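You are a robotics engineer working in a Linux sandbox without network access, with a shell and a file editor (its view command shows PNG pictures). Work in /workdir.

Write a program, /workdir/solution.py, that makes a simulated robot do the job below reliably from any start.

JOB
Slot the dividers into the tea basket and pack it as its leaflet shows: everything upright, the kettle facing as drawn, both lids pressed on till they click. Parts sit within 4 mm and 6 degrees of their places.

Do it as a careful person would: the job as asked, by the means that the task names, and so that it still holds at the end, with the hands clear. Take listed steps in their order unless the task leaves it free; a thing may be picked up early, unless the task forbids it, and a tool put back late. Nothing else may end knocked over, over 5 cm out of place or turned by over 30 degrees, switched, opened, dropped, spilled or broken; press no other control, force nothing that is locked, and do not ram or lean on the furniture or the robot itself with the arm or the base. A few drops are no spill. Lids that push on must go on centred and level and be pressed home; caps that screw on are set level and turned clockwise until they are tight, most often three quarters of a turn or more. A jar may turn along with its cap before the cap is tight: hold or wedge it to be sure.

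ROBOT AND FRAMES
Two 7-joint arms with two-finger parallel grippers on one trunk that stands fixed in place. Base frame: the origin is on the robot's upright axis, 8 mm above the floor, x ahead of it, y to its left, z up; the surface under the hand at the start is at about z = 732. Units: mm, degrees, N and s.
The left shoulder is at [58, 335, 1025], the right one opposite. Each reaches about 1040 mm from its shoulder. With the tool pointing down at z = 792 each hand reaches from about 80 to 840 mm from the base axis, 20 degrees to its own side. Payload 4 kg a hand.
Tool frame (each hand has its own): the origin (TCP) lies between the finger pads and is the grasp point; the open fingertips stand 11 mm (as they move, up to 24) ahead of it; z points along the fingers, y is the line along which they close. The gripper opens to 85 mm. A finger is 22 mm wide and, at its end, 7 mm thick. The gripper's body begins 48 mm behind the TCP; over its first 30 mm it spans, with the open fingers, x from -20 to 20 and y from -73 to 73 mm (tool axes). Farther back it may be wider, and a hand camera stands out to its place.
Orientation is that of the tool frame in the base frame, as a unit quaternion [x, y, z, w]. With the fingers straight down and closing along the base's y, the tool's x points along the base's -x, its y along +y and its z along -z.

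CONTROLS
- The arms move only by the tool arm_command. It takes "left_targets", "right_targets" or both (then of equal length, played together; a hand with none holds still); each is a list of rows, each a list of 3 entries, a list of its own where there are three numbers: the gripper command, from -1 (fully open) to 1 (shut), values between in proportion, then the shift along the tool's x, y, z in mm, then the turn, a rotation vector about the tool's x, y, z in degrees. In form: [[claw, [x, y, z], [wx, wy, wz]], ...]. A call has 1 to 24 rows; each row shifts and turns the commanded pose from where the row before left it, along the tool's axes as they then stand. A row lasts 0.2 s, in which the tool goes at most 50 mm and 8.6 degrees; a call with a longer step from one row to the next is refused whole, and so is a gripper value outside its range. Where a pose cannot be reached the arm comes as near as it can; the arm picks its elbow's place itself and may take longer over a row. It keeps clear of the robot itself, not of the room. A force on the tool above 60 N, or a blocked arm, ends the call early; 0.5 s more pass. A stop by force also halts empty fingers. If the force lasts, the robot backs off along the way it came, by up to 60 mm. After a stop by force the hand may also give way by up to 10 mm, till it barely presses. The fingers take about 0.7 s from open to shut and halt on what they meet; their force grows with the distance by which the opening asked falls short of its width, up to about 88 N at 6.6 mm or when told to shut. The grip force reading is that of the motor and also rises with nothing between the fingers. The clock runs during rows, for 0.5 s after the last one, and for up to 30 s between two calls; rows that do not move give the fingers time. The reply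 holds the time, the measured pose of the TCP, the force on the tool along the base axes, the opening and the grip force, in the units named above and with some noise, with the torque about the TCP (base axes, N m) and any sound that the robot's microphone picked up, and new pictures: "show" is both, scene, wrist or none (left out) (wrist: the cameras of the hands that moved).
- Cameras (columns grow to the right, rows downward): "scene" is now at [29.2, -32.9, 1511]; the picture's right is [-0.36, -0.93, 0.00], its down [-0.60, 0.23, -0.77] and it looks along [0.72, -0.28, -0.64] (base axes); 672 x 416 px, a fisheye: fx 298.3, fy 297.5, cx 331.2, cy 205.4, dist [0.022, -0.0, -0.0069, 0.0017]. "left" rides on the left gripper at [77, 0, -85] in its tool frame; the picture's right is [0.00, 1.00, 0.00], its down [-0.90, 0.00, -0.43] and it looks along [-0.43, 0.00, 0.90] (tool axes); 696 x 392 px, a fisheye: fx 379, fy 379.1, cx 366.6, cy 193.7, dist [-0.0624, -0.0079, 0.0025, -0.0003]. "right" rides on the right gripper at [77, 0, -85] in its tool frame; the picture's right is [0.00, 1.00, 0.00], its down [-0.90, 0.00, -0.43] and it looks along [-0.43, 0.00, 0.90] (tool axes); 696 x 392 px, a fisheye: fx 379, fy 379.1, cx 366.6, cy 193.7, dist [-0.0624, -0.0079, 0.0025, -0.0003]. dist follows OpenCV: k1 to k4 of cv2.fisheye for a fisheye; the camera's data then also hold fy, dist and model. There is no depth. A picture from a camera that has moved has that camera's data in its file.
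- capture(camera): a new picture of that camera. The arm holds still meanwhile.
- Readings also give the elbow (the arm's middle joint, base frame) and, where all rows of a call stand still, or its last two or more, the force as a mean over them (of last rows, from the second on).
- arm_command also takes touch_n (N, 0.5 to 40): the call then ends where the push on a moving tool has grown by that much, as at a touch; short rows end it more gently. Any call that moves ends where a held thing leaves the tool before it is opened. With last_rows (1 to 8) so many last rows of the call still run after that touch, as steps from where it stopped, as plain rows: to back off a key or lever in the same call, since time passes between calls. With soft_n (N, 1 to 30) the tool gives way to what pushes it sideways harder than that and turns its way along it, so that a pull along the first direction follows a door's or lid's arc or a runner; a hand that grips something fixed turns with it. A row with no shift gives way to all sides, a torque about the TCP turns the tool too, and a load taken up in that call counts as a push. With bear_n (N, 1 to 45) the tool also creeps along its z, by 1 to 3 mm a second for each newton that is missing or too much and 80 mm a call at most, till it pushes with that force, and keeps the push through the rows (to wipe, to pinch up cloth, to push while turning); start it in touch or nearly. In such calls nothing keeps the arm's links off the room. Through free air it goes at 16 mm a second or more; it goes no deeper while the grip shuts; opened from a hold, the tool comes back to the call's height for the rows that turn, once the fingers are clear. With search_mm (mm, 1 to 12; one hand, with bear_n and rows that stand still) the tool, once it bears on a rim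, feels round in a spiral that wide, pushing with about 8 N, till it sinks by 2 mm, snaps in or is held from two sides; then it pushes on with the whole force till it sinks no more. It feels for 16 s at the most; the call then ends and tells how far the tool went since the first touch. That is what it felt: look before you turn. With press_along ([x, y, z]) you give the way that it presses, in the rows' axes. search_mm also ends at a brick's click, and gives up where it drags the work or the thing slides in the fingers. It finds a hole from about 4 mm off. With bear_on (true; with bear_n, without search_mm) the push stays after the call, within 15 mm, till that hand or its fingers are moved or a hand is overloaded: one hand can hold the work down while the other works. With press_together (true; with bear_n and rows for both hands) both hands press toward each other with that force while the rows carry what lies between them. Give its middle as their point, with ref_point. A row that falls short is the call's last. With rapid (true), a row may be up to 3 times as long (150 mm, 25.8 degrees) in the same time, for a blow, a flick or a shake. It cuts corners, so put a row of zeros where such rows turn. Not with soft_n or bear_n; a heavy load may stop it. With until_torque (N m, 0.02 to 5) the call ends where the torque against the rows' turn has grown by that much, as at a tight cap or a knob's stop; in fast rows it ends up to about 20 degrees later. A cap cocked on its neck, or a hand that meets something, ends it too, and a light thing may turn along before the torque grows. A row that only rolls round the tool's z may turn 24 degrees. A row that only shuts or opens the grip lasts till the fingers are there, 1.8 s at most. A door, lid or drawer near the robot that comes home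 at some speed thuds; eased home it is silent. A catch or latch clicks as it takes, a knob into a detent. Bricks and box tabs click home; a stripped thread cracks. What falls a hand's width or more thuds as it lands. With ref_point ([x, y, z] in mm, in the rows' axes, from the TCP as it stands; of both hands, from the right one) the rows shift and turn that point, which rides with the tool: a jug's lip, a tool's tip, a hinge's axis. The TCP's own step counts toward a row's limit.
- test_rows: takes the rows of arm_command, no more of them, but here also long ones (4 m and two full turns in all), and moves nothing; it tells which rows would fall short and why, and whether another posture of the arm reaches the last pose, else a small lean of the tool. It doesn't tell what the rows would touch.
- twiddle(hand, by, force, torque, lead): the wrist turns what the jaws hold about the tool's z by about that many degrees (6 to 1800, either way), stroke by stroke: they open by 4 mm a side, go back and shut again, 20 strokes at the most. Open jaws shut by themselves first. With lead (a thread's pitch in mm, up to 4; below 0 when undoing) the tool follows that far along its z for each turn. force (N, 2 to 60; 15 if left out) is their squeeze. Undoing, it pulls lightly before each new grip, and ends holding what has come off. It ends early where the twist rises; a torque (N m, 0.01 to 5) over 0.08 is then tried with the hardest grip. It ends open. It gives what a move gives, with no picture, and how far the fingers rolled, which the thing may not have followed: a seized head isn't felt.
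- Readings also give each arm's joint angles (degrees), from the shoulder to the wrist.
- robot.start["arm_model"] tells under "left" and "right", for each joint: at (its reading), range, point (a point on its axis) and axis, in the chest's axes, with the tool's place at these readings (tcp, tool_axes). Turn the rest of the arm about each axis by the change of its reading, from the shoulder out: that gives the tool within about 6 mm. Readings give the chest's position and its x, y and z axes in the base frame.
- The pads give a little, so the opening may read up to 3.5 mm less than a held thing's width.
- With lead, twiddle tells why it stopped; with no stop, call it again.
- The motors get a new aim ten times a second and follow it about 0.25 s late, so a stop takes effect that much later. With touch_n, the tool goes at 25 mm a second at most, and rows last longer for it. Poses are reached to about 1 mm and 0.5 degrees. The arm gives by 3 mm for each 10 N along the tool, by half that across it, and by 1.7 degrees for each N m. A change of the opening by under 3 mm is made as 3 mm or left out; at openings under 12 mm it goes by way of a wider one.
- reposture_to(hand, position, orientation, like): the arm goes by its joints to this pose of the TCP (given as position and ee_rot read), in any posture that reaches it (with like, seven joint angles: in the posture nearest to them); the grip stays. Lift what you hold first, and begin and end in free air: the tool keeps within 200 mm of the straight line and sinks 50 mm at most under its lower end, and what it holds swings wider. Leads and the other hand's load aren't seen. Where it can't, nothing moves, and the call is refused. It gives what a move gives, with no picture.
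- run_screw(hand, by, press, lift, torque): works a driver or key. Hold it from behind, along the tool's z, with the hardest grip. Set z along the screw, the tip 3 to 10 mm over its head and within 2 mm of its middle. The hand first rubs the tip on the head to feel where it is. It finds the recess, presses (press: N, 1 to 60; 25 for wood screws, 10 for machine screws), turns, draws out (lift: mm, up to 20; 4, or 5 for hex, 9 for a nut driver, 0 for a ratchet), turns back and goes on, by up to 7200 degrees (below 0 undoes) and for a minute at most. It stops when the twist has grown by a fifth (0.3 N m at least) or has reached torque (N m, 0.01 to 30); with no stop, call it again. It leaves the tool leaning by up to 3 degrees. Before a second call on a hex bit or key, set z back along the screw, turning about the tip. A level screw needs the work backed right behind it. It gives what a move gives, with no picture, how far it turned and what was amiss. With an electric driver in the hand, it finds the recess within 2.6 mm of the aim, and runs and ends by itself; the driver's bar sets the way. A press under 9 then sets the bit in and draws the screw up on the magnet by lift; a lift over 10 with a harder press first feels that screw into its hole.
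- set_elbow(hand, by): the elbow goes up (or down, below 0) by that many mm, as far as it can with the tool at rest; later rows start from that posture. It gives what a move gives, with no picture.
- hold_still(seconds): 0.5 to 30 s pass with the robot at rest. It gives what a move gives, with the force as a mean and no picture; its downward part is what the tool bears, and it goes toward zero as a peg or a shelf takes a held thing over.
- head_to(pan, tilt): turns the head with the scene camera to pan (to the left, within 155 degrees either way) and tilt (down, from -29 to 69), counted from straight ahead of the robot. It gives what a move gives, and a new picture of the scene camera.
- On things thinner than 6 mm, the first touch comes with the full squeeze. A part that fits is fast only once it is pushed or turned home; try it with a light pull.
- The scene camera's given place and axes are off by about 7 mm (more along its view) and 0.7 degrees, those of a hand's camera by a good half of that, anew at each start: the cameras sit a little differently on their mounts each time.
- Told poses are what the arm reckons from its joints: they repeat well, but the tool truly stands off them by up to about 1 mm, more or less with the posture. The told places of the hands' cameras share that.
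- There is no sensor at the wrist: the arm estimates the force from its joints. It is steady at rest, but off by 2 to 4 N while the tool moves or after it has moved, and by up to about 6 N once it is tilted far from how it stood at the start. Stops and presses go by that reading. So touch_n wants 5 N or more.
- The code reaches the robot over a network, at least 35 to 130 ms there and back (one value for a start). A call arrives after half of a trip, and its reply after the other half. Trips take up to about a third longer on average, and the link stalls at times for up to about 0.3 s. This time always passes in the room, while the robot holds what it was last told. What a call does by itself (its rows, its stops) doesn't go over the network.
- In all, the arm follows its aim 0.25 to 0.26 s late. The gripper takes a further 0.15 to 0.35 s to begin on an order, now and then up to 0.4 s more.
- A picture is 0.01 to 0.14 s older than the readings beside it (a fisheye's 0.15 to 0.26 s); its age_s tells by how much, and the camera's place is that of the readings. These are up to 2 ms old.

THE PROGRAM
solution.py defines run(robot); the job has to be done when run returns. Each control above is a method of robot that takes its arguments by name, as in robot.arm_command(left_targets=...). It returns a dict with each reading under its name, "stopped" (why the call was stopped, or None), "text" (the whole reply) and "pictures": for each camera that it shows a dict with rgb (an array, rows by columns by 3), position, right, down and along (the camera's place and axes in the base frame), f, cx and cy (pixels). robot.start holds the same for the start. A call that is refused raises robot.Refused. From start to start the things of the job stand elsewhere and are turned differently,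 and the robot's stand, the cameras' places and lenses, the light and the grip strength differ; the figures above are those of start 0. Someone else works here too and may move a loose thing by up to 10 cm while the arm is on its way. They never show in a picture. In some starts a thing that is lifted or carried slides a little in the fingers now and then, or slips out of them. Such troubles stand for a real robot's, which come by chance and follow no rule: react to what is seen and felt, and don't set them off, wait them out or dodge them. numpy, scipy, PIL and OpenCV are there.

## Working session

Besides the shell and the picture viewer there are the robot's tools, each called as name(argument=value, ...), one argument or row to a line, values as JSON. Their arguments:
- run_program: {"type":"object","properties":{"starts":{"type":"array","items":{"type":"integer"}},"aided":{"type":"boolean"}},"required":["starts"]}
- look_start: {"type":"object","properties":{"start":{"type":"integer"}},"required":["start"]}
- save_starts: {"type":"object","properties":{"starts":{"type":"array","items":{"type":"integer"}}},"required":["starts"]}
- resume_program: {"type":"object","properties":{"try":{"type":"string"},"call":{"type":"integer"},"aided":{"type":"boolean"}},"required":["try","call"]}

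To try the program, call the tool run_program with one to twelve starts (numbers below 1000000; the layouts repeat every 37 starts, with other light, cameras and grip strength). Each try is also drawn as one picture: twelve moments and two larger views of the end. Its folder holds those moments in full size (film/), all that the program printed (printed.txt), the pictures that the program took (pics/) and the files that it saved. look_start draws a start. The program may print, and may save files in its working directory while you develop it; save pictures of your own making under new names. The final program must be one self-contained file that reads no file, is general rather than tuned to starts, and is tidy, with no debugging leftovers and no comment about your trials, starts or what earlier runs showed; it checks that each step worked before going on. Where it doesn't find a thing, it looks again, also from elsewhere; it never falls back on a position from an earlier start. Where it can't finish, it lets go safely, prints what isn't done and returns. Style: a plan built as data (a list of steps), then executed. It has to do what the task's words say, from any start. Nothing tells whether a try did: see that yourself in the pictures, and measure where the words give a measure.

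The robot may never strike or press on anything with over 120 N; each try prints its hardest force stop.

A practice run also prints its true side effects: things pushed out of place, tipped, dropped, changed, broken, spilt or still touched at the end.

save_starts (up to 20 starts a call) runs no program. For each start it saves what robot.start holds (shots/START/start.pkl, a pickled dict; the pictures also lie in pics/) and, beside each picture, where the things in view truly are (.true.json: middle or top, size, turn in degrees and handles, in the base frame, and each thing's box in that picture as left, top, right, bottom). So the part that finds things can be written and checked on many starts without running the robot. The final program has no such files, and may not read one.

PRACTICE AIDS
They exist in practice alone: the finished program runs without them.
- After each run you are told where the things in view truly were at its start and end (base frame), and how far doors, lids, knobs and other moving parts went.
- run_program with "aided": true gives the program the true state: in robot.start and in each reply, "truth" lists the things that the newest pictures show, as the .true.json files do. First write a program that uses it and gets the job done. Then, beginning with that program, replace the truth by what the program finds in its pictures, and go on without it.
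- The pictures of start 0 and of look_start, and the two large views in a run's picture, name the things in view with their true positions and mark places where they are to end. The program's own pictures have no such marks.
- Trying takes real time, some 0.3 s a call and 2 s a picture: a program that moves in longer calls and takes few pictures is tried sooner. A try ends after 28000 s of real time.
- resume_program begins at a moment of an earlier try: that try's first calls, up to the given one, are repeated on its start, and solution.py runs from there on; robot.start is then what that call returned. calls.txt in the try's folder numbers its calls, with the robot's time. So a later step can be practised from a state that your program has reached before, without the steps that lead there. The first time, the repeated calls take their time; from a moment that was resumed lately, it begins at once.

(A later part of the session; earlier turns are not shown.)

run_program(
  starts=[259,260,261,262,265,268,272,276,277,294],
)

```text
start 259: the simulator could not run this start; take another

start 260: the program ran to its end; ended at 661 s after 548 calls; force stops 0; side effects: none; picture: runs/043_start260/film.png
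truly, at the start (base frame, mm): purple tea basket middle [547.0, 26.0, 778.0], turned -77.0 degrees; short yellow divider middle [414.0, 434.0, 778.0], turned 13.0 degrees; notched blue divider middle [422.0, 401.0, 778.0], turned 13.0 degrees; short yellow divider middle [430.0, 368.0, 778.0], turned 13.0 degrees; plain white divider middle [438.0, 335.0, 778.0], turned 13.0 degrees; small travel kettle middle [514.0, 268.0, 811.0], turned -77.0 degrees; small tea glass middle [690.0, -170.0, 792.0], turned 5.0 degrees; small fluted cup middle [611.0, -231.0, 783.0], turned 12.0 degrees; small tea glass middle [701.0, -292.0, 792.0], turned 103.0 degrees; small fluted cup middle [613.0, -342.0, 783.0], turned 44.0 degrees; square sugar tub middle [441.0, -209.0, 780.0], turned -67.0 degrees; blue tissue pack middle [381.0, -8.0, 790.0], turned -12.0 degrees; black kettle lid middle [364.0, 213.0, 766.0], turned 103.0 degrees; pink tub lid middle [472.0, -326.0, 757.0], turned 13.0 degrees; divider stand middle [426.0, 384.0, 759.0], turned -77.0 degrees; wooden packing board middle [510.0, 32.0, 745.0], turned -77.0 degrees
truly, at the end (base frame, mm): purple tea basket middle [547.0, 27.0, 778.0], turned -76.0 degrees; short yellow divider middle [595.0, -32.0, 776.0], turned 104.0 degrees; notched blue divider middle [564.0, -39.0, 776.0], turned 14.0 degrees; short yellow divider middle [532.0, -47.0, 776.0], turned 104.0 degrees; plain white divider middle [546.0, 31.0, 776.0], turned 14.0 degrees; small travel kettle middle [530.0, 97.0, 815.0], turned -76.0 degrees; small tea glass middle [635.0, -60.0, 796.0], turned 4.0 degrees; small fluted cup middle [555.0, -4.0, 787.0], turned 13.0 degrees; small tea glass middle [620.0, 12.0, 796.0], turned 107.0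 degrees; small fluted cup middle [572.0, -75.0, 787.0], turned 75.0 degrees; square sugar tub middle [492.0, -18.0, 784.0], turned -76.0 degrees; blue tissue pack middle [508.0, -90.0, 794.0], turned -77.0 degrees; black kettle lid middle [545.0, 101.0, 883.0], turned 104.0 degrees; pink tub lid middle [492.0, -18.0, 813.0], turned 14.0 degrees; divider stand middle [426.0, 384.0, 759.0], turned -76.0 degrees; chrome thumb nut middle [477.0, 564.0, 749.0], turned 102.0 degrees
The basket is packed.

start 261: the program ran to its end; ended at 992 s after 764 calls; force stops 0; side effects: none; picture: runs/043_start261/film.png
truly, at the start (base frame, mm): purple tea basket middle [510.0, -15.0, 781.0], turned -81.0 degrees; short yellow divider middle [409.0, 402.0, 781.0], turned 9.0 degrees; notched blue divider middle [414.0, 369.0, 781.0], turned 9.0 degrees; short yellow divider middle [419.0, 335.0, 781.0], turned 9.0 degrees; plain white divider middle [424.0, 302.0, 781.0], turned 9.0 degrees; small travel kettle middle [496.0, 229.0, 814.0], turned -81.0 degrees; small tea glass middle [638.0, -215.0, 795.0], turned 90.0 degrees; small fluted cup middle [513.0, -238.0, 786.0], turned 63.0 degrees; small tea glass middle [638.0, -344.0, 795.0], turned 99.0 degrees; small fluted cup middle [557.0, -327.0, 786.0], turned -70.0 degrees; square sugar tub middle [374.0, -286.0, 783.0], turned -111.0 degrees; blue tissue pack middle [303.0, 128.0, 793.0], turned -33.0 degrees; black kettle lid middle [327.0, -22.0, 769.0], turned -66.0 degrees; pink tub lid middle [621.0, -442.0, 755.0], turned 159.0 degrees; divider stand middle [417.0, 352.0, 762.0], turned -81.0 degrees; wooden packing board middle [473.0, -6.0, 748.0], turned -81.0 degrees
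truly, at the end (base frame, mm): purple tea basket middle [511.0, -14.0, 781.0], turned -81.0 degrees; short yellow divider middle [554.0, -76.0, 779.0], turned 99.0 degrees; notched blue divider middle [522.0, -81.0, 779.0], turned 9.0 degrees; short yellow divider middle [490.0, -87.0, 779.0], turned 99.0 degrees; plain white divider middle [510.0, -10.0, 779.0], turned 9.0 degrees; small travel kettle middle [498.0, 58.0, 818.0], turned -81.0 degrees; small tea glass middle [593.0, -107.0, 799.0], turned 82.0 degrees; small fluted cup middle [516.0, -46.0, 790.0], turned 65.0 degrees; small tea glass middle [581.0, -35.0, 799.0], turned -172.0 degrees; small fluted cup middle [528.0, -117.0, 790.0], turned -115.0 degrees; square sugar tub middle [453.0, -57.0, 787.0], turned -80.0 degrees; blue tissue pack middle [463.0, -127.0, 797.0], turned -81.0 degrees; black kettle lid middle [514.0, 61.0, 886.0], turned -63.0 degrees; pink tub lid middle [453.0, -57.0, 816.0], turned 99.0 degrees; divider stand middle [416.0, 352.0, 762.0], turned -81.0 degrees; chrome thumb nut middle [482.0, 537.0, 752.0], turned 96.0 degrees
Setback: the glass did not come up.
The basket is packed.

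start 262: the program ran to its end; ended at 1149 s after 835 calls; force stops 0; side effects: none; picture: runs/043_start262/film.png
truly, at the start (base frame, mm): purple tea basket middle [597.0, -20.0, 781.0], turned -99.0 degrees; short yellow divider middle [622.0, 421.0, 781.0], turned -11.0 degrees; notched blue divider middle [616.0, 388.0, 781.0], turned -11.0 degrees; short yellow divider middle [609.0, 354.0, 781.0], turned -11.0 degrees; plain white divider middle [602.0, 321.0, 781.0], turned -11.0 degrees; small travel kettle middle [644.0, 228.0, 814.0], turned -101.0 degrees; small tea glass middle [609.0, -266.0, 795.0], turned -44.0 degrees; small fluted cup middle [516.0, -293.0, 786.0], turned -114.0 degrees; small tea glass middle [668.0, -378.0, 767.0], turned 100.0 degrees; small fluted cup middle [460.0, -404.0, 786.0], turned -112.0 degrees; square sugar tub middle [363.0, -255.0, 783.0], turned 50.0 degrees; blue tissue pack middle [305.0, -83.0, 757.0], turned -99.0 degrees; black kettle lid middle [404.0, 45.0, 769.0], turned 19.0 degrees; pink tub lid middle [309.0, -335.0, 758.0], turned -150.0 degrees; wooden packing board middle [541.0, 16.0, 748.0], turned -101.0 degrees; divider stand middle [612.0, 371.0, 762.0], turned -101.0 degrees
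truly, at the end (base frame, mm): purple tea basket middle [600.0, -18.0, 781.0], turned -99.0 degrees; short yellow divider middle [621.0, -90.0, 779.0], turned 81.0 degrees; notched blue divider middle [589.0, -86.0, 779.0], turned 171.0 degrees; short yellow divider middle [557.0, -80.0, 779.0], turned 81.0 degrees; plain white divider middle [601.0, -13.0, 779.0], turned -9.0 degrees; small travel kettle middle [611.0, 55.0, 818.0], turned -98.0 degrees; small tea glass middle [660.0, -58.0, 799.0], turned -52.0 degrees; small fluted cup middle [595.0, -49.0, 790.0], turned -113.0 degrees; small tea glass middle [648.0, -132.0, 799.0], turned 87.0 degrees; small fluted cup middle [584.0, -121.0, 790.0], turned -110.0 degrees; square sugar tub middle [532.0, -39.0, 787.0], turned 81.0 degrees; blue tissue pack middle [518.0, -112.0, 797.0], turned -98.0 degrees; black kettle lid middle [627.0, 53.0, 886.0], turned 22.0 degrees; pink tub lid middle [532.0, -39.0, 816.0], turned 172.0 degrees; divider stand middle [612.0, 371.0, 762.0], turned -101.0 degrees
Setback: the cup is not where it was.
The basket is packed.

start 265: the program ran to its end; ended at 959 s after 710 calls; force stops 0; side effects: none; picture: runs/043_start265/film.png
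truly, at the start (base frame, mm): purple tea basket middle [520.0, -18.0, 783.0], turned -99.0 degrees; short yellow divider middle [549.0, 410.0, 782.0], turned -9.0 degrees; notched blue divider middle [544.0, 376.0, 782.0], turned -9.0 degrees; short yellow divider middle [539.0, 343.0, 782.0], turned -9.0 degrees; plain white divider middle [534.0, 309.0, 782.0], turned -9.0 degrees; small travel kettle middle [580.0, 218.0, 815.0], turned -99.0 degrees; small tea glass middle [558.0, -267.0, 797.0], turned 81.0 degrees; small fluted cup middle [460.0, -252.0, 787.0], turned 81.0 degrees; small tea glass middle [521.0, -351.0, 797.0], turned -87.0 degrees; small fluted cup middle [444.0, -356.0, 787.0], turned 81.0 degrees; square sugar tub middle [241.0, -272.0, 768.0], turned -78.0 degrees; blue tissue pack middle [361.0, 78.0, 794.0], turned 131.0 degrees; black kettle lid middle [392.0, 231.0, 770.0], turned 1.0 degrees; pink tub lid middle [368.0, -425.0, 759.0], turned 178.0 degrees; divider stand middle [541.0, 360.0, 763.0], turned -99.0 degrees; wooden packing board middle [488.0, 2.0, 749.0], turned -99.0 degrees
truly, at the end (base frame, mm): purple tea basket middle [521.0, -16.0, 783.0], turned -98.0 degrees; short yellow divider middle [544.0, -89.0, 780.0], turned 82.0 degrees; notched blue divider middle [511.0, -84.0, 780.0], turned -8.0 degrees; short yellow divider middle [479.0, -80.0, 780.0], turned 82.0 degrees; plain white divider middle [522.0, -13.0, 780.0], turned 172.0 degrees; small travel kettle middle [531.0, 57.0, 819.0], turned -98.0 degrees; small tea glass middle [583.0, -58.0, 801.0], turned 78.0 degrees; small fluted cup middle [516.0, -48.0, 791.0], turned 83.0 degrees; small tea glass middle [572.0, -130.0, 801.0], turned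 -83.0 degrees; small fluted cup middle [507.0, -120.0, 791.0], turned 143.0 degrees; square sugar tub middle [453.0, -38.0, 788.0], turned -98.0 degrees; blue tissue pack middle [442.0, -110.0, 798.0], turned 82.0 degrees; black kettle lid middle [547.0, 54.0, 888.0], turned 0.0 degrees; pink tub lid middle [453.0, -38.0, 817.0], turned -98.0 degrees; divider stand middle [541.0, 360.0, 763.0], turned -99.0 degrees; chrome thumb nut middle [646.0, 517.0, 753.0], turned 81.0 degrees
Setback: the glass is not where it was.
The basket is packed.

start 268: the program ran to its end; ended at 728 s after 615 calls; force stops 0; side effects: none; picture: runs/043_start268/film.png
truly, at the start (base frame, mm): purple tea basket middle [574.0, -16.0, 787.0], turned -81.0 degrees; short yellow divider middle [474.0, 402.0, 786.0], turned 9.0 degrees; notched blue divider middle [479.0, 368.0, 786.0], turned 9.0 degrees; short yellow divider middle [484.0, 335.0, 786.0], turned 9.0 degrees; plain white divider middle [489.0, 301.0, 786.0], turned 9.0 degrees; small travel kettle middle [561.0, 228.0, 819.0], turned -81.0 degrees; small tea glass middle [686.0, -241.0, 801.0], turned 99.0 degrees; small fluted cup middle [587.0, -257.0, 791.0], turned 99.0 degrees; small tea glass middle [694.0, -399.0, 801.0], turned -75.0 degrees; small fluted cup middle [691.0, -320.0, 791.0], turned 25.0 degrees; square sugar tub middle [376.0, -166.0, 783.0], turned -132.0 degrees; blue tissue pack middle [549.0, -373.0, 798.0], turned 36.0 degrees; black kettle lid middle [348.0, 203.0, 774.0], turned 103.0 degrees; pink tub lid middle [445.0, -410.0, 765.0], turned 135.0 degrees; wooden packing board middle [538.0, -6.0, 753.0], turned -81.0 degrees; divider stand middle [481.0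, 351.0, 767.0], turned -81.0 degrees
truly, at the end (base frame, mm): purple tea basket middle [575.0, -16.0, 787.0], turned -81.0 degrees; short yellow divider middle [618.0, -79.0, 784.0], turned 99.0 degrees; notched blue divider middle [586.0, -84.0, 784.0], turned -171.0 degrees; short yellow divider middle [554.0, -89.0, 784.0], turned 99.0 degrees; plain white divider middle [575.0, -12.0, 784.0], turned 9.0 degrees; small travel kettle middle [562.0, 56.0, 823.0], turned -81.0 degrees; small tea glass middle [644.0, -38.0, 805.0], turned 102.0 degrees; small fluted cup middle [592.0, -120.0, 795.0], turned 54.0 degrees; small tea glass middle [656.0, -110.0, 805.0], turned -77.0 degrees; small fluted cup middle [581.0, -47.0, 795.0], turned 25.0 degrees; square sugar tub middle [515.0, -58.0, 792.0], turned -171.0 degrees; blue tissue pack middle [527.0, -130.0, 802.0], turned 99.0 degrees; black kettle lid middle [578.0, 59.0, 892.0], turned 102.0 degrees; pink tub lid middle [515.0, -58.0, 821.0], turned 99.0 degrees; divider stand middle [481.0, 352.0, 767.0], turned -81.0 degrees; chrome thumb nut middle [542.0, 500.0, 757.0], turned 97.0 degrees
The basket is packed.

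start 272: the program ran to its end; ended at 736 s after 588 calls; force stops 0; side effects: none; picture: runs/043_start272/film.png
truly, at the start (base frame, mm): purple tea basket middle [515.0, -51.0, 776.0], turned -99.0 degrees; short yellow divider middle [544.0, 377.0, 776.0], turned -9.0 degrees; notched blue divider middle [539.0, 343.0, 776.0], turned -9.0 degrees; short yellow divider middle [534.0, 310.0, 776.0], turned -9.0 degrees; plain white divider middle [529.0, 276.0, 776.0], turned -9.0 degrees; small travel kettle middle [661.0, 167.0, 809.0], turned -101.0 degrees; small tea glass middle [590.0, -275.0, 790.0], turned -9.0 degrees; small fluted cup middle [470.0, -317.0, 781.0], turned -144.0 degrees; small tea glass middle [532.0, -427.0, 790.0], turned 77.0 degrees; small fluted cup middle [445.0, -424.0, 781.0], turned 132.0 degrees; square sugar tub middle [371.0, 65.0, 778.0], turned 62.0 degrees; blue tissue pack middle [327.0, -128.0, 788.0], turned -162.0 degrees; black kettle lid middle [390.0, 234.0, 764.0], turned 154.0 degrees; pink tub lid middle [298.0, -370.0, 755.0], turned -119.0 degrees; tea basket leaflet middle [750.0, -310.0, 871.0], turned -97.0 degrees; wooden packing board middle [483.0, -31.0, 743.0], turned -99.0 degrees
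truly, at the end (base frame, mm): purple tea basket middle [517.0, -50.0, 776.0], turned -98.0 degrees; short yellow divider middle [539.0, -123.0, 774.0], turned 82.0 degrees; notched blue divider middle [507.0, -118.0, 774.0], turned -8.0 degrees; short yellow divider middle [475.0, -113.0, 774.0], turned 82.0 degrees; plain white divider middle [517.0, -46.0, 774.0], turned -8.0 degrees; small travel kettle middle [526.0, 25.0, 813.0], turned -98.0 degrees; small tea glass middle [577.0, -91.0, 794.0], turned -8.0 degrees; small fluted cup middle [513.0, -81.0, 785.0], turned -145.0 degrees; small tea glass middle [568.0, -162.0, 794.0], turned 76.0 degrees; small fluted cup middle [501.0, -155.0, 785.0], turned -169.0 degrees; square sugar tub middle [447.0, -72.0, 782.0], turned 81.0 degrees; blue tissue pack middle [437.0, -145.0, 792.0], turned -99.0 degrees; black kettle lid middle [542.0, 22.0, 881.0], turned 154.0 degrees; pink tub lid middle [447.0, -72.0, 811.0], turned -98.0 degrees; divider stand middle [537.0, 327.0, 757.0], turned -99.0 degrees; chrome thumb nut middle [637.0, 479.0, 747.0], turned 81.0 degrees
The basket is packed.

start 276: the program ran to its end; ended at 876 s after 647 calls; force stops 0; side effects: none; picture: runs/043_start276/film.png
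truly, at the start (base frame, mm): purple tea basket middle [548.0, 73.0, 784.0], turned -80.0 degrees; short yellow divider middle [439.0, 489.0, 784.0], turned 10.0 degrees; notched blue divider middle [445.0, 455.0, 784.0], turned 10.0 degrees; short yellow divider middle [451.0, 422.0, 784.0], turned 10.0 degrees; plain white divider middle [457.0, 388.0, 784.0], turned 10.0 degrees; small travel kettle middle [530.0, 317.0, 816.0], turned -80.0 degrees; small tea glass middle [694.0, -126.0, 798.0], turned 75.0 degrees; small fluted cup middle [565.0, -167.0, 789.0], turned 100.0 degrees; small tea glass middle [670.0, -236.0, 798.0], turned -36.0 degrees; small fluted cup middle [619.0, -398.0, 772.0], turned -172.0 degrees; square sugar tub middle [428.0, -115.0, 786.0], turned 24.0 degrees; blue tissue pack middle [547.0, -261.0, 796.0], turned -60.0 degrees; black kettle lid middle [320.0, 262.0, 772.0], turned 25.0 degrees; pink tub lid middle [415.0, -329.0, 760.0], turned 75.0 degrees; wooden packing board middle [511.0, 82.0, 751.0], turned -80.0 degrees; divider stand middle [448.0, 438.0, 765.0], turned -80.0 degrees
truly, at the end (base frame, mm): purple tea basket middle [548.0, 74.0, 784.0], turned -80.0 degrees; short yellow divider middle [592.0, 12.0, 782.0], turned -80.0 degrees; notched blue divider middle [560.0, 7.0, 782.0], turned 10.0 degrees; short yellow divider middle [528.0, 2.0, 782.0], turned -80.0 degrees; plain white divider middle [547.0, 78.0, 782.0], turned 10.0 degrees; small travel kettle middle [535.0, 145.0, 820.0], turned -80.0 degrees; small tea glass middle [631.0, -17.0, 802.0], turned 71.0 degrees; small fluted cup middle [553.0, 43.0, 793.0], turned 103.0 degrees; small tea glass middle [619.0, 55.0, 802.0], turned -35.0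 degrees; small fluted cup middle [565.0, -28.0, 793.0], turned 164.0 degrees; square sugar tub middle [491.0, 32.0, 790.0], turned 10.0 degrees; blue tissue pack middle [502.0, -41.0, 800.0], turned -80.0 degrees; black kettle lid middle [550.0, 148.0, 889.0], turned 24.0 degrees; pink tub lid middle [491.0, 32.0, 819.0], turned 101.0 degrees; divider stand middle [448.0, 438.0, 765.0], turned -80.0 degrees; chrome thumb nut middle [493.0, 594.0, 755.0], turned 99.0 degrees
The basket is packed.

start 277: the simulator could not run this start; take another

start 294: the program ran to its end; ended at 759 s after 592 calls; force stops 0; side effects: none; picture: runs/043_start294/film.png
truly, at the start (base frame, mm): purple tea basket middle [584.0, -47.0, 787.0], turned -98.0 degrees; short yellow divider middle [608.0, 382.0, 787.0], turned -8.0 degrees; notched blue divider middle [603.0, 348.0, 787.0], turned -8.0 degrees; short yellow divider middle [599.0, 315.0, 787.0], turned -8.0 degrees; plain white divider middle [594.0, 281.0, 787.0], turned -8.0 degrees; small travel kettle middle [641.0, 191.0, 819.0], turned -98.0 degrees; small tea glass middle [625.0, -295.0, 801.0], turned 82.0 degrees; small fluted cup middle [545.0, -349.0, 792.0], turned 80.0 degrees; small tea glass middle [635.0, -390.0, 801.0], turned 173.0 degrees; small fluted cup middle [513.0, -436.0, 792.0], turned -118.0 degrees; square sugar tub middle [369.0, -211.0, 789.0], turned -140.0 degrees; blue tissue pack middle [426.0, -67.0, 799.0], turned -30.0 degrees; black kettle lid middle [451.0, 199.0, 775.0], turned -83.0 degrees; pink tub lid middle [412.0, -317.0, 765.0], turned -39.0 degrees; divider stand middle [601.0, 332.0, 768.0], turned -98.0 degrees; wooden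 packing board middle [551.0, -27.0, 754.0], turned -98.0 degrees
truly, at the end (base frame, mm): purple tea basket middle [586.0, -44.0, 787.0], turned -98.0 degrees; short yellow divider middle [609.0, -117.0, 785.0], turned 83.0 degrees; notched blue divider middle [577.0, -113.0, 785.0], turned 172.0 degrees; short yellow divider middle [544.0, -108.0, 785.0], turned 82.0 degrees; plain white divider middle [586.0, -40.0, 785.0], turned -8.0 degrees; small travel kettle middle [596.0, 27.0, 823.0], turned -96.0 degrees; small tea glass middle [637.0, -157.0, 805.0], turned 81.0 degrees; small fluted cup middle [573.0, -148.0, 796.0], turned 141.0 degrees; small tea glass middle [647.0, -85.0, 805.0], turned 176.0 degrees; small fluted cup middle [582.0, -77.0, 796.0], turned -113.0 degrees; square sugar tub middle [518.0, -68.0, 793.0], turned -97.0 degrees; blue tissue pack middle [508.0, -139.0, 803.0], turned -98.0 degrees; black kettle lid middle [612.0, 26.0, 892.0], turned -81.0 degrees; pink tub lid middle [518.0, -68.0, 822.0], turned -7.0 degrees; divider stand middle [602.0, 338.0, 768.0], turned -98.0 degrees
The basket is packed.
```

run_program(
  starts=[287,289,295,296],
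)

```text
start 287: the program ran to its end; ended at 984 s after 745 calls; force stops 0; side effects: none; picture: runs/044_start287/film.png
truly, at the start (base frame, mm): purple tea basket middle [567.0, -50.0, 775.0], turned -104.0 degrees; short yellow divider middle [633.0, 375.0, 774.0], turned -14.0 degrees; notched blue divider middle [625.0, 342.0, 774.0], turned -14.0 degrees; short yellow divider middle [617.0, 309.0, 774.0], turned -14.0 degrees; plain white divider middle [609.0, 276.0, 774.0], turned -14.0 degrees; small travel kettle middle [647.0, 181.0, 807.0], turned -104.0 degrees; small tea glass middle [515.0, -306.0, 789.0], turned -34.0 degrees; small fluted cup middle [456.0, -534.0, 764.0], turned 159.0 degrees; small tea glass middle [601.0, -346.0, 789.0], turned -99.0 degrees; small fluted cup middle [462.0, -379.0, 780.0], turned 76.0 degrees; square sugar tub middle [426.0, 29.0, 776.0], turned 29.0 degrees; blue tissue pack middle [361.0, -280.0, 786.0], turned -27.0 degrees; black kettle lid middle [433.0, 256.0, 761.0], turned 167.0 degrees; pink tub lid middle [386.0, -354.0, 753.0], turned 175.0 degrees; divider stand middle [621.0, 325.0, 755.0], turned -104.0 degrees; wooden packing board middle [536.0, -27.0, 741.0], turned -104.0 degrees
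truly, at the end (base frame, mm): purple tea basket middle [569.0, -47.0, 775.0], turned -103.0 degrees; short yellow divider middle [586.0, -121.0, 772.0], turned 78.0 degrees; notched blue divider middle [554.0, -114.0, 772.0], turned 167.0 degrees; short yellow divider middle [522.0, -107.0, 772.0], turned 78.0 degrees; plain white divider middle [570.0, -42.0, 772.0], turned -13.0 degrees; small travel kettle middle [584.0, 25.0, 811.0], turned -103.0 degrees; small tea glass middle [610.0, -164.0, 793.0], turned -31.0 degrees; small fluted cup middle [547.0, -148.0, 784.0], turned -101.0 degrees; small tea glass middle [627.0, -92.0, 793.0], turned -96.0 degrees; small fluted cup middle [563.0, -77.0, 784.0], turned 79.0 degrees; square sugar tub middle [499.0, -61.0, 780.0], turned -13.0 degrees; blue tissue pack middle [482.0, -133.0, 790.0], turned -103.0 degrees; black kettle lid middle [600.0, 21.0, 880.0], turned -133.0 degrees; pink tub lid middle [499.0, -61.0, 809.0], turned -103.0 degrees; divider stand middle [621.0, 325.0, 755.0], turned -104.0 degrees
Setback: the cup is not where it was.
Setback: the kettle did not come up.
The basket is packed.

start 289: the program ran to its end; ended at 979 s after 774 calls; force stops 0; side effects: none; picture: runs/044_start289/film.png
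truly, at the start (base frame, mm): purple tea basket middle [505.0, -7.0, 780.0], turned -84.0 degrees; short yellow divider middle [424.0, 415.0, 779.0], turned 6.0 degrees; notched blue divider middle [428.0, 381.0, 779.0], turned 6.0 degrees; short yellow divider middle [431.0, 347.0, 779.0], turned 6.0 degrees; plain white divider middle [435.0, 313.0, 779.0], turned 6.0 degrees; small travel kettle middle [503.0, 237.0, 812.0], turned -84.0 degrees; small tea glass middle [619.0, -213.0, 794.0], turned 81.0 degrees; small fluted cup middle [513.0, -234.0, 785.0], turned 44.0 degrees; small tea glass middle [587.0, -506.0, 766.0], turned 7.0 degrees; small fluted cup middle [579.0, -334.0, 785.0], turned -63.0 degrees; square sugar tub middle [289.0, -215.0, 765.0], turned 67.0 degrees; blue tissue pack middle [350.0, -327.0, 791.0], turned -52.0 degrees; black kettle lid middle [352.0, -131.0, 767.0], turned 37.0 degrees; pink tub lid middle [373.0, -405.0, 758.0], turned 87.0 degrees; wooden packing board middle [468.0, 4.0, 746.0], turned -84.0 degrees; divider stand middle [430.0, 364.0, 760.0], turned -84.0 degrees
truly, at the end (base frame, mm): purple tea basket middle [504.0, -3.0, 780.0], turned -84.0 degrees; short yellow divider middle [545.0, -67.0, 777.0], turned 97.0 degrees; notched blue divider middle [512.0, -71.0, 777.0], turned 6.0 degrees; short yellow divider middle [479.0, -74.0, 777.0], turned 97.0 degrees; plain white divider middle [504.0, 2.0, 777.0], turned 6.0 degrees; small travel kettle middle [495.0, 70.0, 816.0], turned -83.0 degrees; small tea glass middle [574.0, -26.0, 798.0], turned 80.0 degrees; small fluted cup middle [516.0, -106.0, 789.0], turned 42.0 degrees; small tea glass middle [581.0, -99.0, 798.0], turned -18.0 degrees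; small fluted cup middle [507.0, -34.0, 789.0], turned -62.0 degrees; square sugar tub middle [443.0, -41.0, 785.0], turned 97.0 degrees; blue tissue pack middle [452.0, -115.0, 795.0], turned -83.0 degrees; black kettle lid middle [511.0, 72.0, 885.0], turned 36.0 degrees; pink tub lid middle [443.0, -41.0, 814.0], turned 6.0 degrees; divider stand middle [430.0, 365.0, 760.0], turned -84.0 degrees; chrome thumb nut middle [514.0, 534.0, 750.0], turned 93.0 degrees
The basket is packed.

start 295: the program ran to its end; ended at 804 s after 646 calls; force stops 0; side effects: none; picture: runs/044_start295/film.png
truly, at the start (base frame, mm): purple tea basket middle [721.0, -5.0, 773.0], turned -92.0 degrees; short yellow divider middle [703.0, 424.0, 772.0], turned -2.0 degrees; notched blue divider middle [701.0, 390.0, 772.0], turned -2.0 degrees; short yellow divider middle [700.0, 356.0, 772.0], turned -2.0 degrees; plain white divider middle [699.0, 322.0, 772.0], turned -2.0 degrees; small travel kettle middle [754.0, 237.0, 805.0], turned -92.0 degrees; small tea glass middle [765.0, -277.0, 787.0], turned 80.0 degrees; small fluted cup middle [687.0, -244.0, 778.0], turned 88.0 degrees; small tea glass middle [795.0, -416.0, 787.0], turned -140.0 degrees; small fluted cup middle [712.0, -357.0, 778.0], turned 83.0 degrees; square sugar tub middle [552.0, 34.0, 774.0], turned -152.0 degrees; blue tissue pack middle [530.0, -275.0, 784.0], turned 50.0 degrees; black kettle lid middle [594.0, 260.0, 760.0], turned 2.0 degrees; pink tub lid middle [518.0, -388.0, 750.0], turned -93.0 degrees; wooden packing board middle [687.0, 11.0, 739.0], turned -92.0 degrees
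truly, at the end (base frame, mm): purple tea basket middle [723.0, -6.0, 773.0], turned -92.0 degrees; short yellow divider middle [753.0, -76.0, 770.0], turned -92.0 degrees; notched blue divider middle [720.0, -75.0, 770.0], turned -2.0 degrees; short yellow divider middle [687.0, -73.0, 770.0], turned -92.0 degrees; plain white divider middle [723.0, -2.0, 770.0], turned -2.0 degrees; small travel kettle middle [725.0, 68.0, 809.0], turned -92.0 degrees; small tea glass middle [787.0, -40.0, 791.0], turned 124.0 degrees; small fluted cup middle [721.0, -38.0, 782.0], turned 143.0 degrees; small tea glass middle [784.0, -113.0, 791.0], turned -122.0 degrees; small fluted cup middle [719.0, -110.0, 782.0], turned 71.0 degrees; square sugar tub middle [655.0, -36.0, 778.0], turned 177.0 degrees; blue tissue pack middle [654.0, -109.0, 788.0], turned 88.0 degrees; black kettle lid middle [741.0, 67.0, 878.0], turned 79.0 degrees; pink tub lid middle [655.0, -36.0, 807.0], turned -2.0 degrees
Setback: the pink lid is not where it was.
The basket is packed.

start 296: the simulator could not run this start; take another
```

```bash
cd /workdir/dev; cat fin.py; head -2 f032.txt
```

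```text
import numpy as np,sys
# per start: basket x y z yaw | yellow blue yellow white kettle (x y z yaw) | glass cup glass cup (x y z) | tub tissue (x y z yaw) | kettle lid (x y z) | pink (x y z yaw)
def check(name,txt):
    g=[list(map(float,p.split())) for p in txt.split(';')]
    b=g[0]; a=np.radians(b[3]); R=np.array([[np.cos(a),np.sin(a)],[-np.sin(a),np.cos(a)]])
    Y=[(68.5,32.7),(68.5,-32.7)];G=[(32,65.6),(105,65.6)];C=[(32,0),(105,0)]
    T=[('yellow',Y,0,180),('blue',[(68.5,0)],90,180),('yellow',Y,0,180),('white',[(-4.5,0)],90,180),('kettle',[(-73,0)],0,360),('glass',G,0,0),('cup',C,0,0),('glass',G,0,0),('cup',C,0,0),('tub',[(32,-65.6)],0,90),('tissue',[(105,-65.6)],0,180),('klid',[(-73,15.5)],0,0),('pink',[(32,-65.6)],0,90)]
    E=[]
    for p,(n,ts,yaw,per) in zip(g[1:],T):
        l=R@(np.array(p[:2])-b[:2]); e=min(np.linalg.norm(l-t) for t in ts)
        E.append((e,abs((p[3]-b[3]-yaw+per/2)%per-per/2) if per else 0,n))
    print(name,'worst %.1f mm (%s)'%(max(E)[0],max(E)[2]),'%.0f deg'%max(e[1] for e in E),'z',[int(p[2]-b[2]) for p in g[1:]])
for line in open(sys.argv[1]): check(*line.split(':'))
196:509 -164 775 -99;467 -227 773 81;499 -232 773 171;531 -237 773 -98;510 -160 773 -9;519 -92 812 -98;558 -277 793;504 -197 784;569 -206 793;493 -268 784;440 -186 781 81;429 -257 791 -99;535 -95 880;440 -186 810 171
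200:530 -183 781 -97;490 -248 778 83;522 -251 778 173;555 -255 778 -97;531 -179 778 -7;537 -112 817 -96;583 -296 799;526 -214 790;592 -223 799;518 -286 790;461 -207 786 84;453 -279 796 -97;553 -114 886;461 -207 815 -6
```

```bash
cd /workdir/dev; cat > f043.txt <<'E'
260:547 27 778 -76;595 -32 776 104;564 -39 776 14;532 -47 776 104;546 31 776 14;530 97 815 -76;635 -60 796;555 -4 787;620 12 796;572 -75 787;492 -18 784 -76;508 -90 794 -77;545 101 883;492 -18 813 14
261:511 -14 781 -81;554 -76 779 99;522 -81 779 9;490 -87 779 99;510 -10 779 9;498 58 818 -81;593 -107 799;516 -46 790;581 -35 799;528 -117 790;453 -57 787 -80;463 -127 797 -81;514 61 886;453 -57 816 99
262:600 -18 781 -99;621 -90 779 81;589 -86 779 171;557 -80 779 81;601 -13 779 -9;611 55 818 -98;660 -58 799;595 -49 790;648 -132 799;584 -121 790;532 -39 787 81;518 -112 797 -98;627 53 886;532 -39 816 172
265:521 -16 783 -98;544 -89 780 82;511 -84 780 -8;479 -80 780 82;522 -13 780 172;531 57 819 -98;583 -58 801;516 -48 791;572 -130 801;507 -120 791;453 -38 788 -98;442 -110 798 82;547 54 888;453 -38 817 -98
268:575 -16 787 -81;618 -79 784 99;586 -84 784 -171;554 -89 784 99;575 -12 784 9;562 56 823 -81;644 -38 805;592 -120 795;656 -110 805;581 -47 795;515 -58 792 -171;527 -130 802 99;578 59 892;515 -58 821 99
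272:517 -50 776 -98;539 -123 774 82;507 -118 774 -8;475 -113 774 82;517 -46 774 -8;526 25 813 -98;577 -91 794;513 -81 785;568 -162 794;501 -155 785;447 -72 782 81;437 -145 792 -99;542 22 881;447 -72 811 -98
276:548 74 784 -80;592 12 782 -80;560 7 782 10;528 2 782 -80;547 78 782 10;535 145 820 -80;631 -17 802;553 43 793;619 55 802;565 -28 793;491 32 790 10;502 -41 800 -80;550 148 889;491 32 819 101
294:586 -44 787 -98;609 -117 785 83;577 -113 785 172;544 -108 785 82;586 -40 785 -8;596 27 823 -96;637 -157 805;573 -148 796;647 -85 805;582 -77 796;518 -68 793 -97;508 -139 803 -98;612 26 892;518 -68 822 -7
287:569 -47 775 -103;586 -121 772 78;554 -114 772 167;522 -107 772 78;570 -42 772 -13;584 25 811 -103;610 -164 793;547 -148 784;627 -92 793;563 -77 784;499 -61 780 -13;482 -133 790 -103;600 21 880;499 -61 809 -103
289:504 -3 780 -84;545 -67 777 97;512 -71 777 6;479 -74 777 97;504 2 777 6;495 70 816 -83;574 -26 798;516 -106 789;581 -99 798;507 -34 789;443 -41 785 97;452 -115 795 -83;511 72 885;443 -41 814 6
295:723 -6 773 -92;753 -76 770 -92;720 -75 770 -2;687 -73 770 -92;723 -2 770 -2;725 68 809 -92;787 -40 791;721 -38 782;784 -113 791;719 -110 782;655 -36 778 177;654 -109 788 88;741 67 878;655 -36 807 -2
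E
python fin.py f043.txt; md5sum ../solution.py ../runs/044_start295/solution.py; ls ../runs | grep "043_start259\|043_start277\|044_start296"; sed -n 1,25p ../solution.py; grep -n -i "start [0-9]\|trial\|earlier run\|debug" ../solution.py
```

```text
260 worst 2.1 mm (tub) 1 deg z [-2, -2, -2, -2, 37, 18, 9, 18, 9, 6, 16, 105, 35]
261 worst 2.1 mm (tub) 1 deg z [-2, -2, -2, -2, 37, 18, 9, 18, 9, 6, 16, 105, 35]
262 worst 1.9 mm (glass) 1 deg z [-2, -2, -2, -2, 37, 18, 9, 18, 9, 6, 16, 105, 35]
265 worst 1.9 mm (glass) 0 deg z [-3, -3, -3, -3, 36, 18, 8, 18, 8, 5, 15, 105, 34]
268 worst 1.6 mm (kettle) 0 deg z [-3, -3, -3, -3, 36, 18, 8, 18, 8, 5, 15, 105, 34]
272 worst 2.9 mm (kettle) 1 deg z [-2, -2, -2, -2, 37, 18, 9, 18, 9, 6, 16, 105, 35]
276 worst 2.2 mm (pink) 1 deg z [-2, -2, -2, -2, 36, 18, 9, 18, 9, 6, 16, 105, 35]
294 worst 2.0 mm (tub) 2 deg z [-2, -2, -2, -2, 36, 18, 9, 18, 9, 6, 16, 105, 35]
287 worst 2.7 mm (tub) 1 deg z [-3, -3, -3, -3, 36, 18, 9, 18, 9, 5, 15, 105, 34]
289 worst 2.4 mm (glass) 1 deg z [-3, -3, -3, -3, 36, 18, 9, 18, 9, 5, 15, 105, 34]
295 worst 1.4 mm (tub) 1 deg z [-3, -3, -3, -3, 36, 18, 9, 18, 9, 5, 15, 105, 34]
edcbd012ec3e7a4c292035409f71ca6d  ../solution.py
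edcbd012ec3e7a4c292035409f71ca6d  ../runs/044_start295/solution.py
"""Pack the tea basket as its leaflet shows.

The parts are found by fitting edge models to the hand cameras' pictures. Each part is then
moved by a planned grasp; one that has fallen over is first stood up on the board. Lengths
are in mm, angles in degrees, and poses are 4x4 matrices in the base frame unless noted.
"""
import contextlib
import functools
import itertools
from collections import Counter, namedtuple
from dataclasses import dataclass, replace

import cv2
import numpy as np
from scipy.spatial import ConvexHull
from scipy.spatial.transform import Rotation


class Trouble(Exception):
    """A step went wrong in a way that another attempt may mend."""


class Impasse(Exception):
    """A step went wrong in a way that another attempt would make worse."""
```

View /workdir/runs/044_start287/film.png

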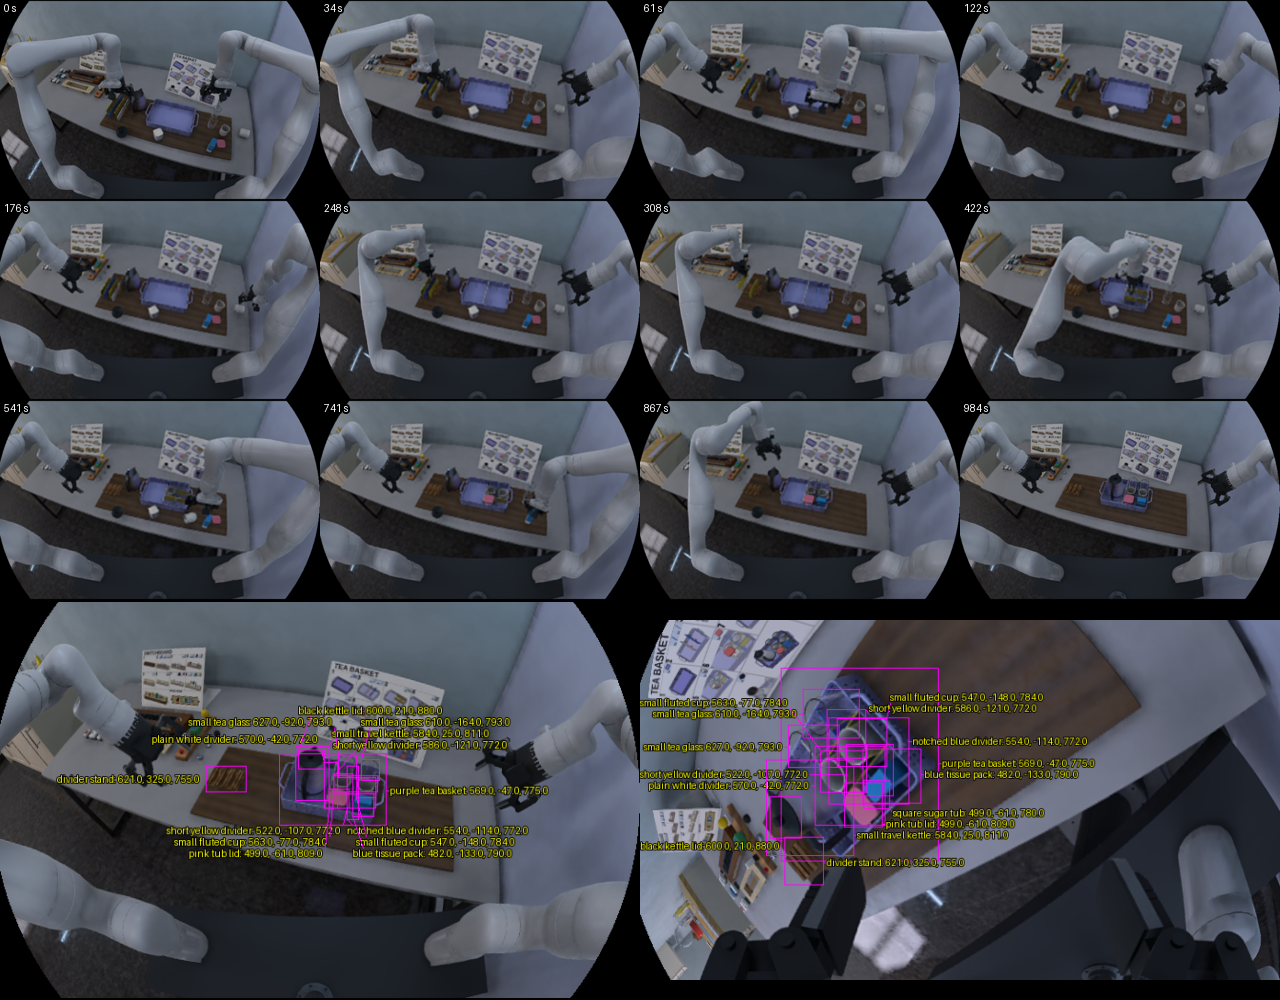

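save_starts(
  starts=[259,277,296],
)

```text
start 259: the simulator could not run this start; take another
start 277: the simulator could not run this start; take another
start 296: the simulator could not run this start; take another
```

```bash
cd /workdir; ls runs/044_start287 runs/043_start261; grep -h -i "left the\|stop\|thud" runs/044_start287/calls.txt runs/043_start261/calls.txt | head -5
```

```text
runs/043_start261:
calls.txt
film
film.png
pics
printed.txt
solution.py

runs/044_start287:
calls.txt
film
film.png
pics
printed.txt
solution.py
```

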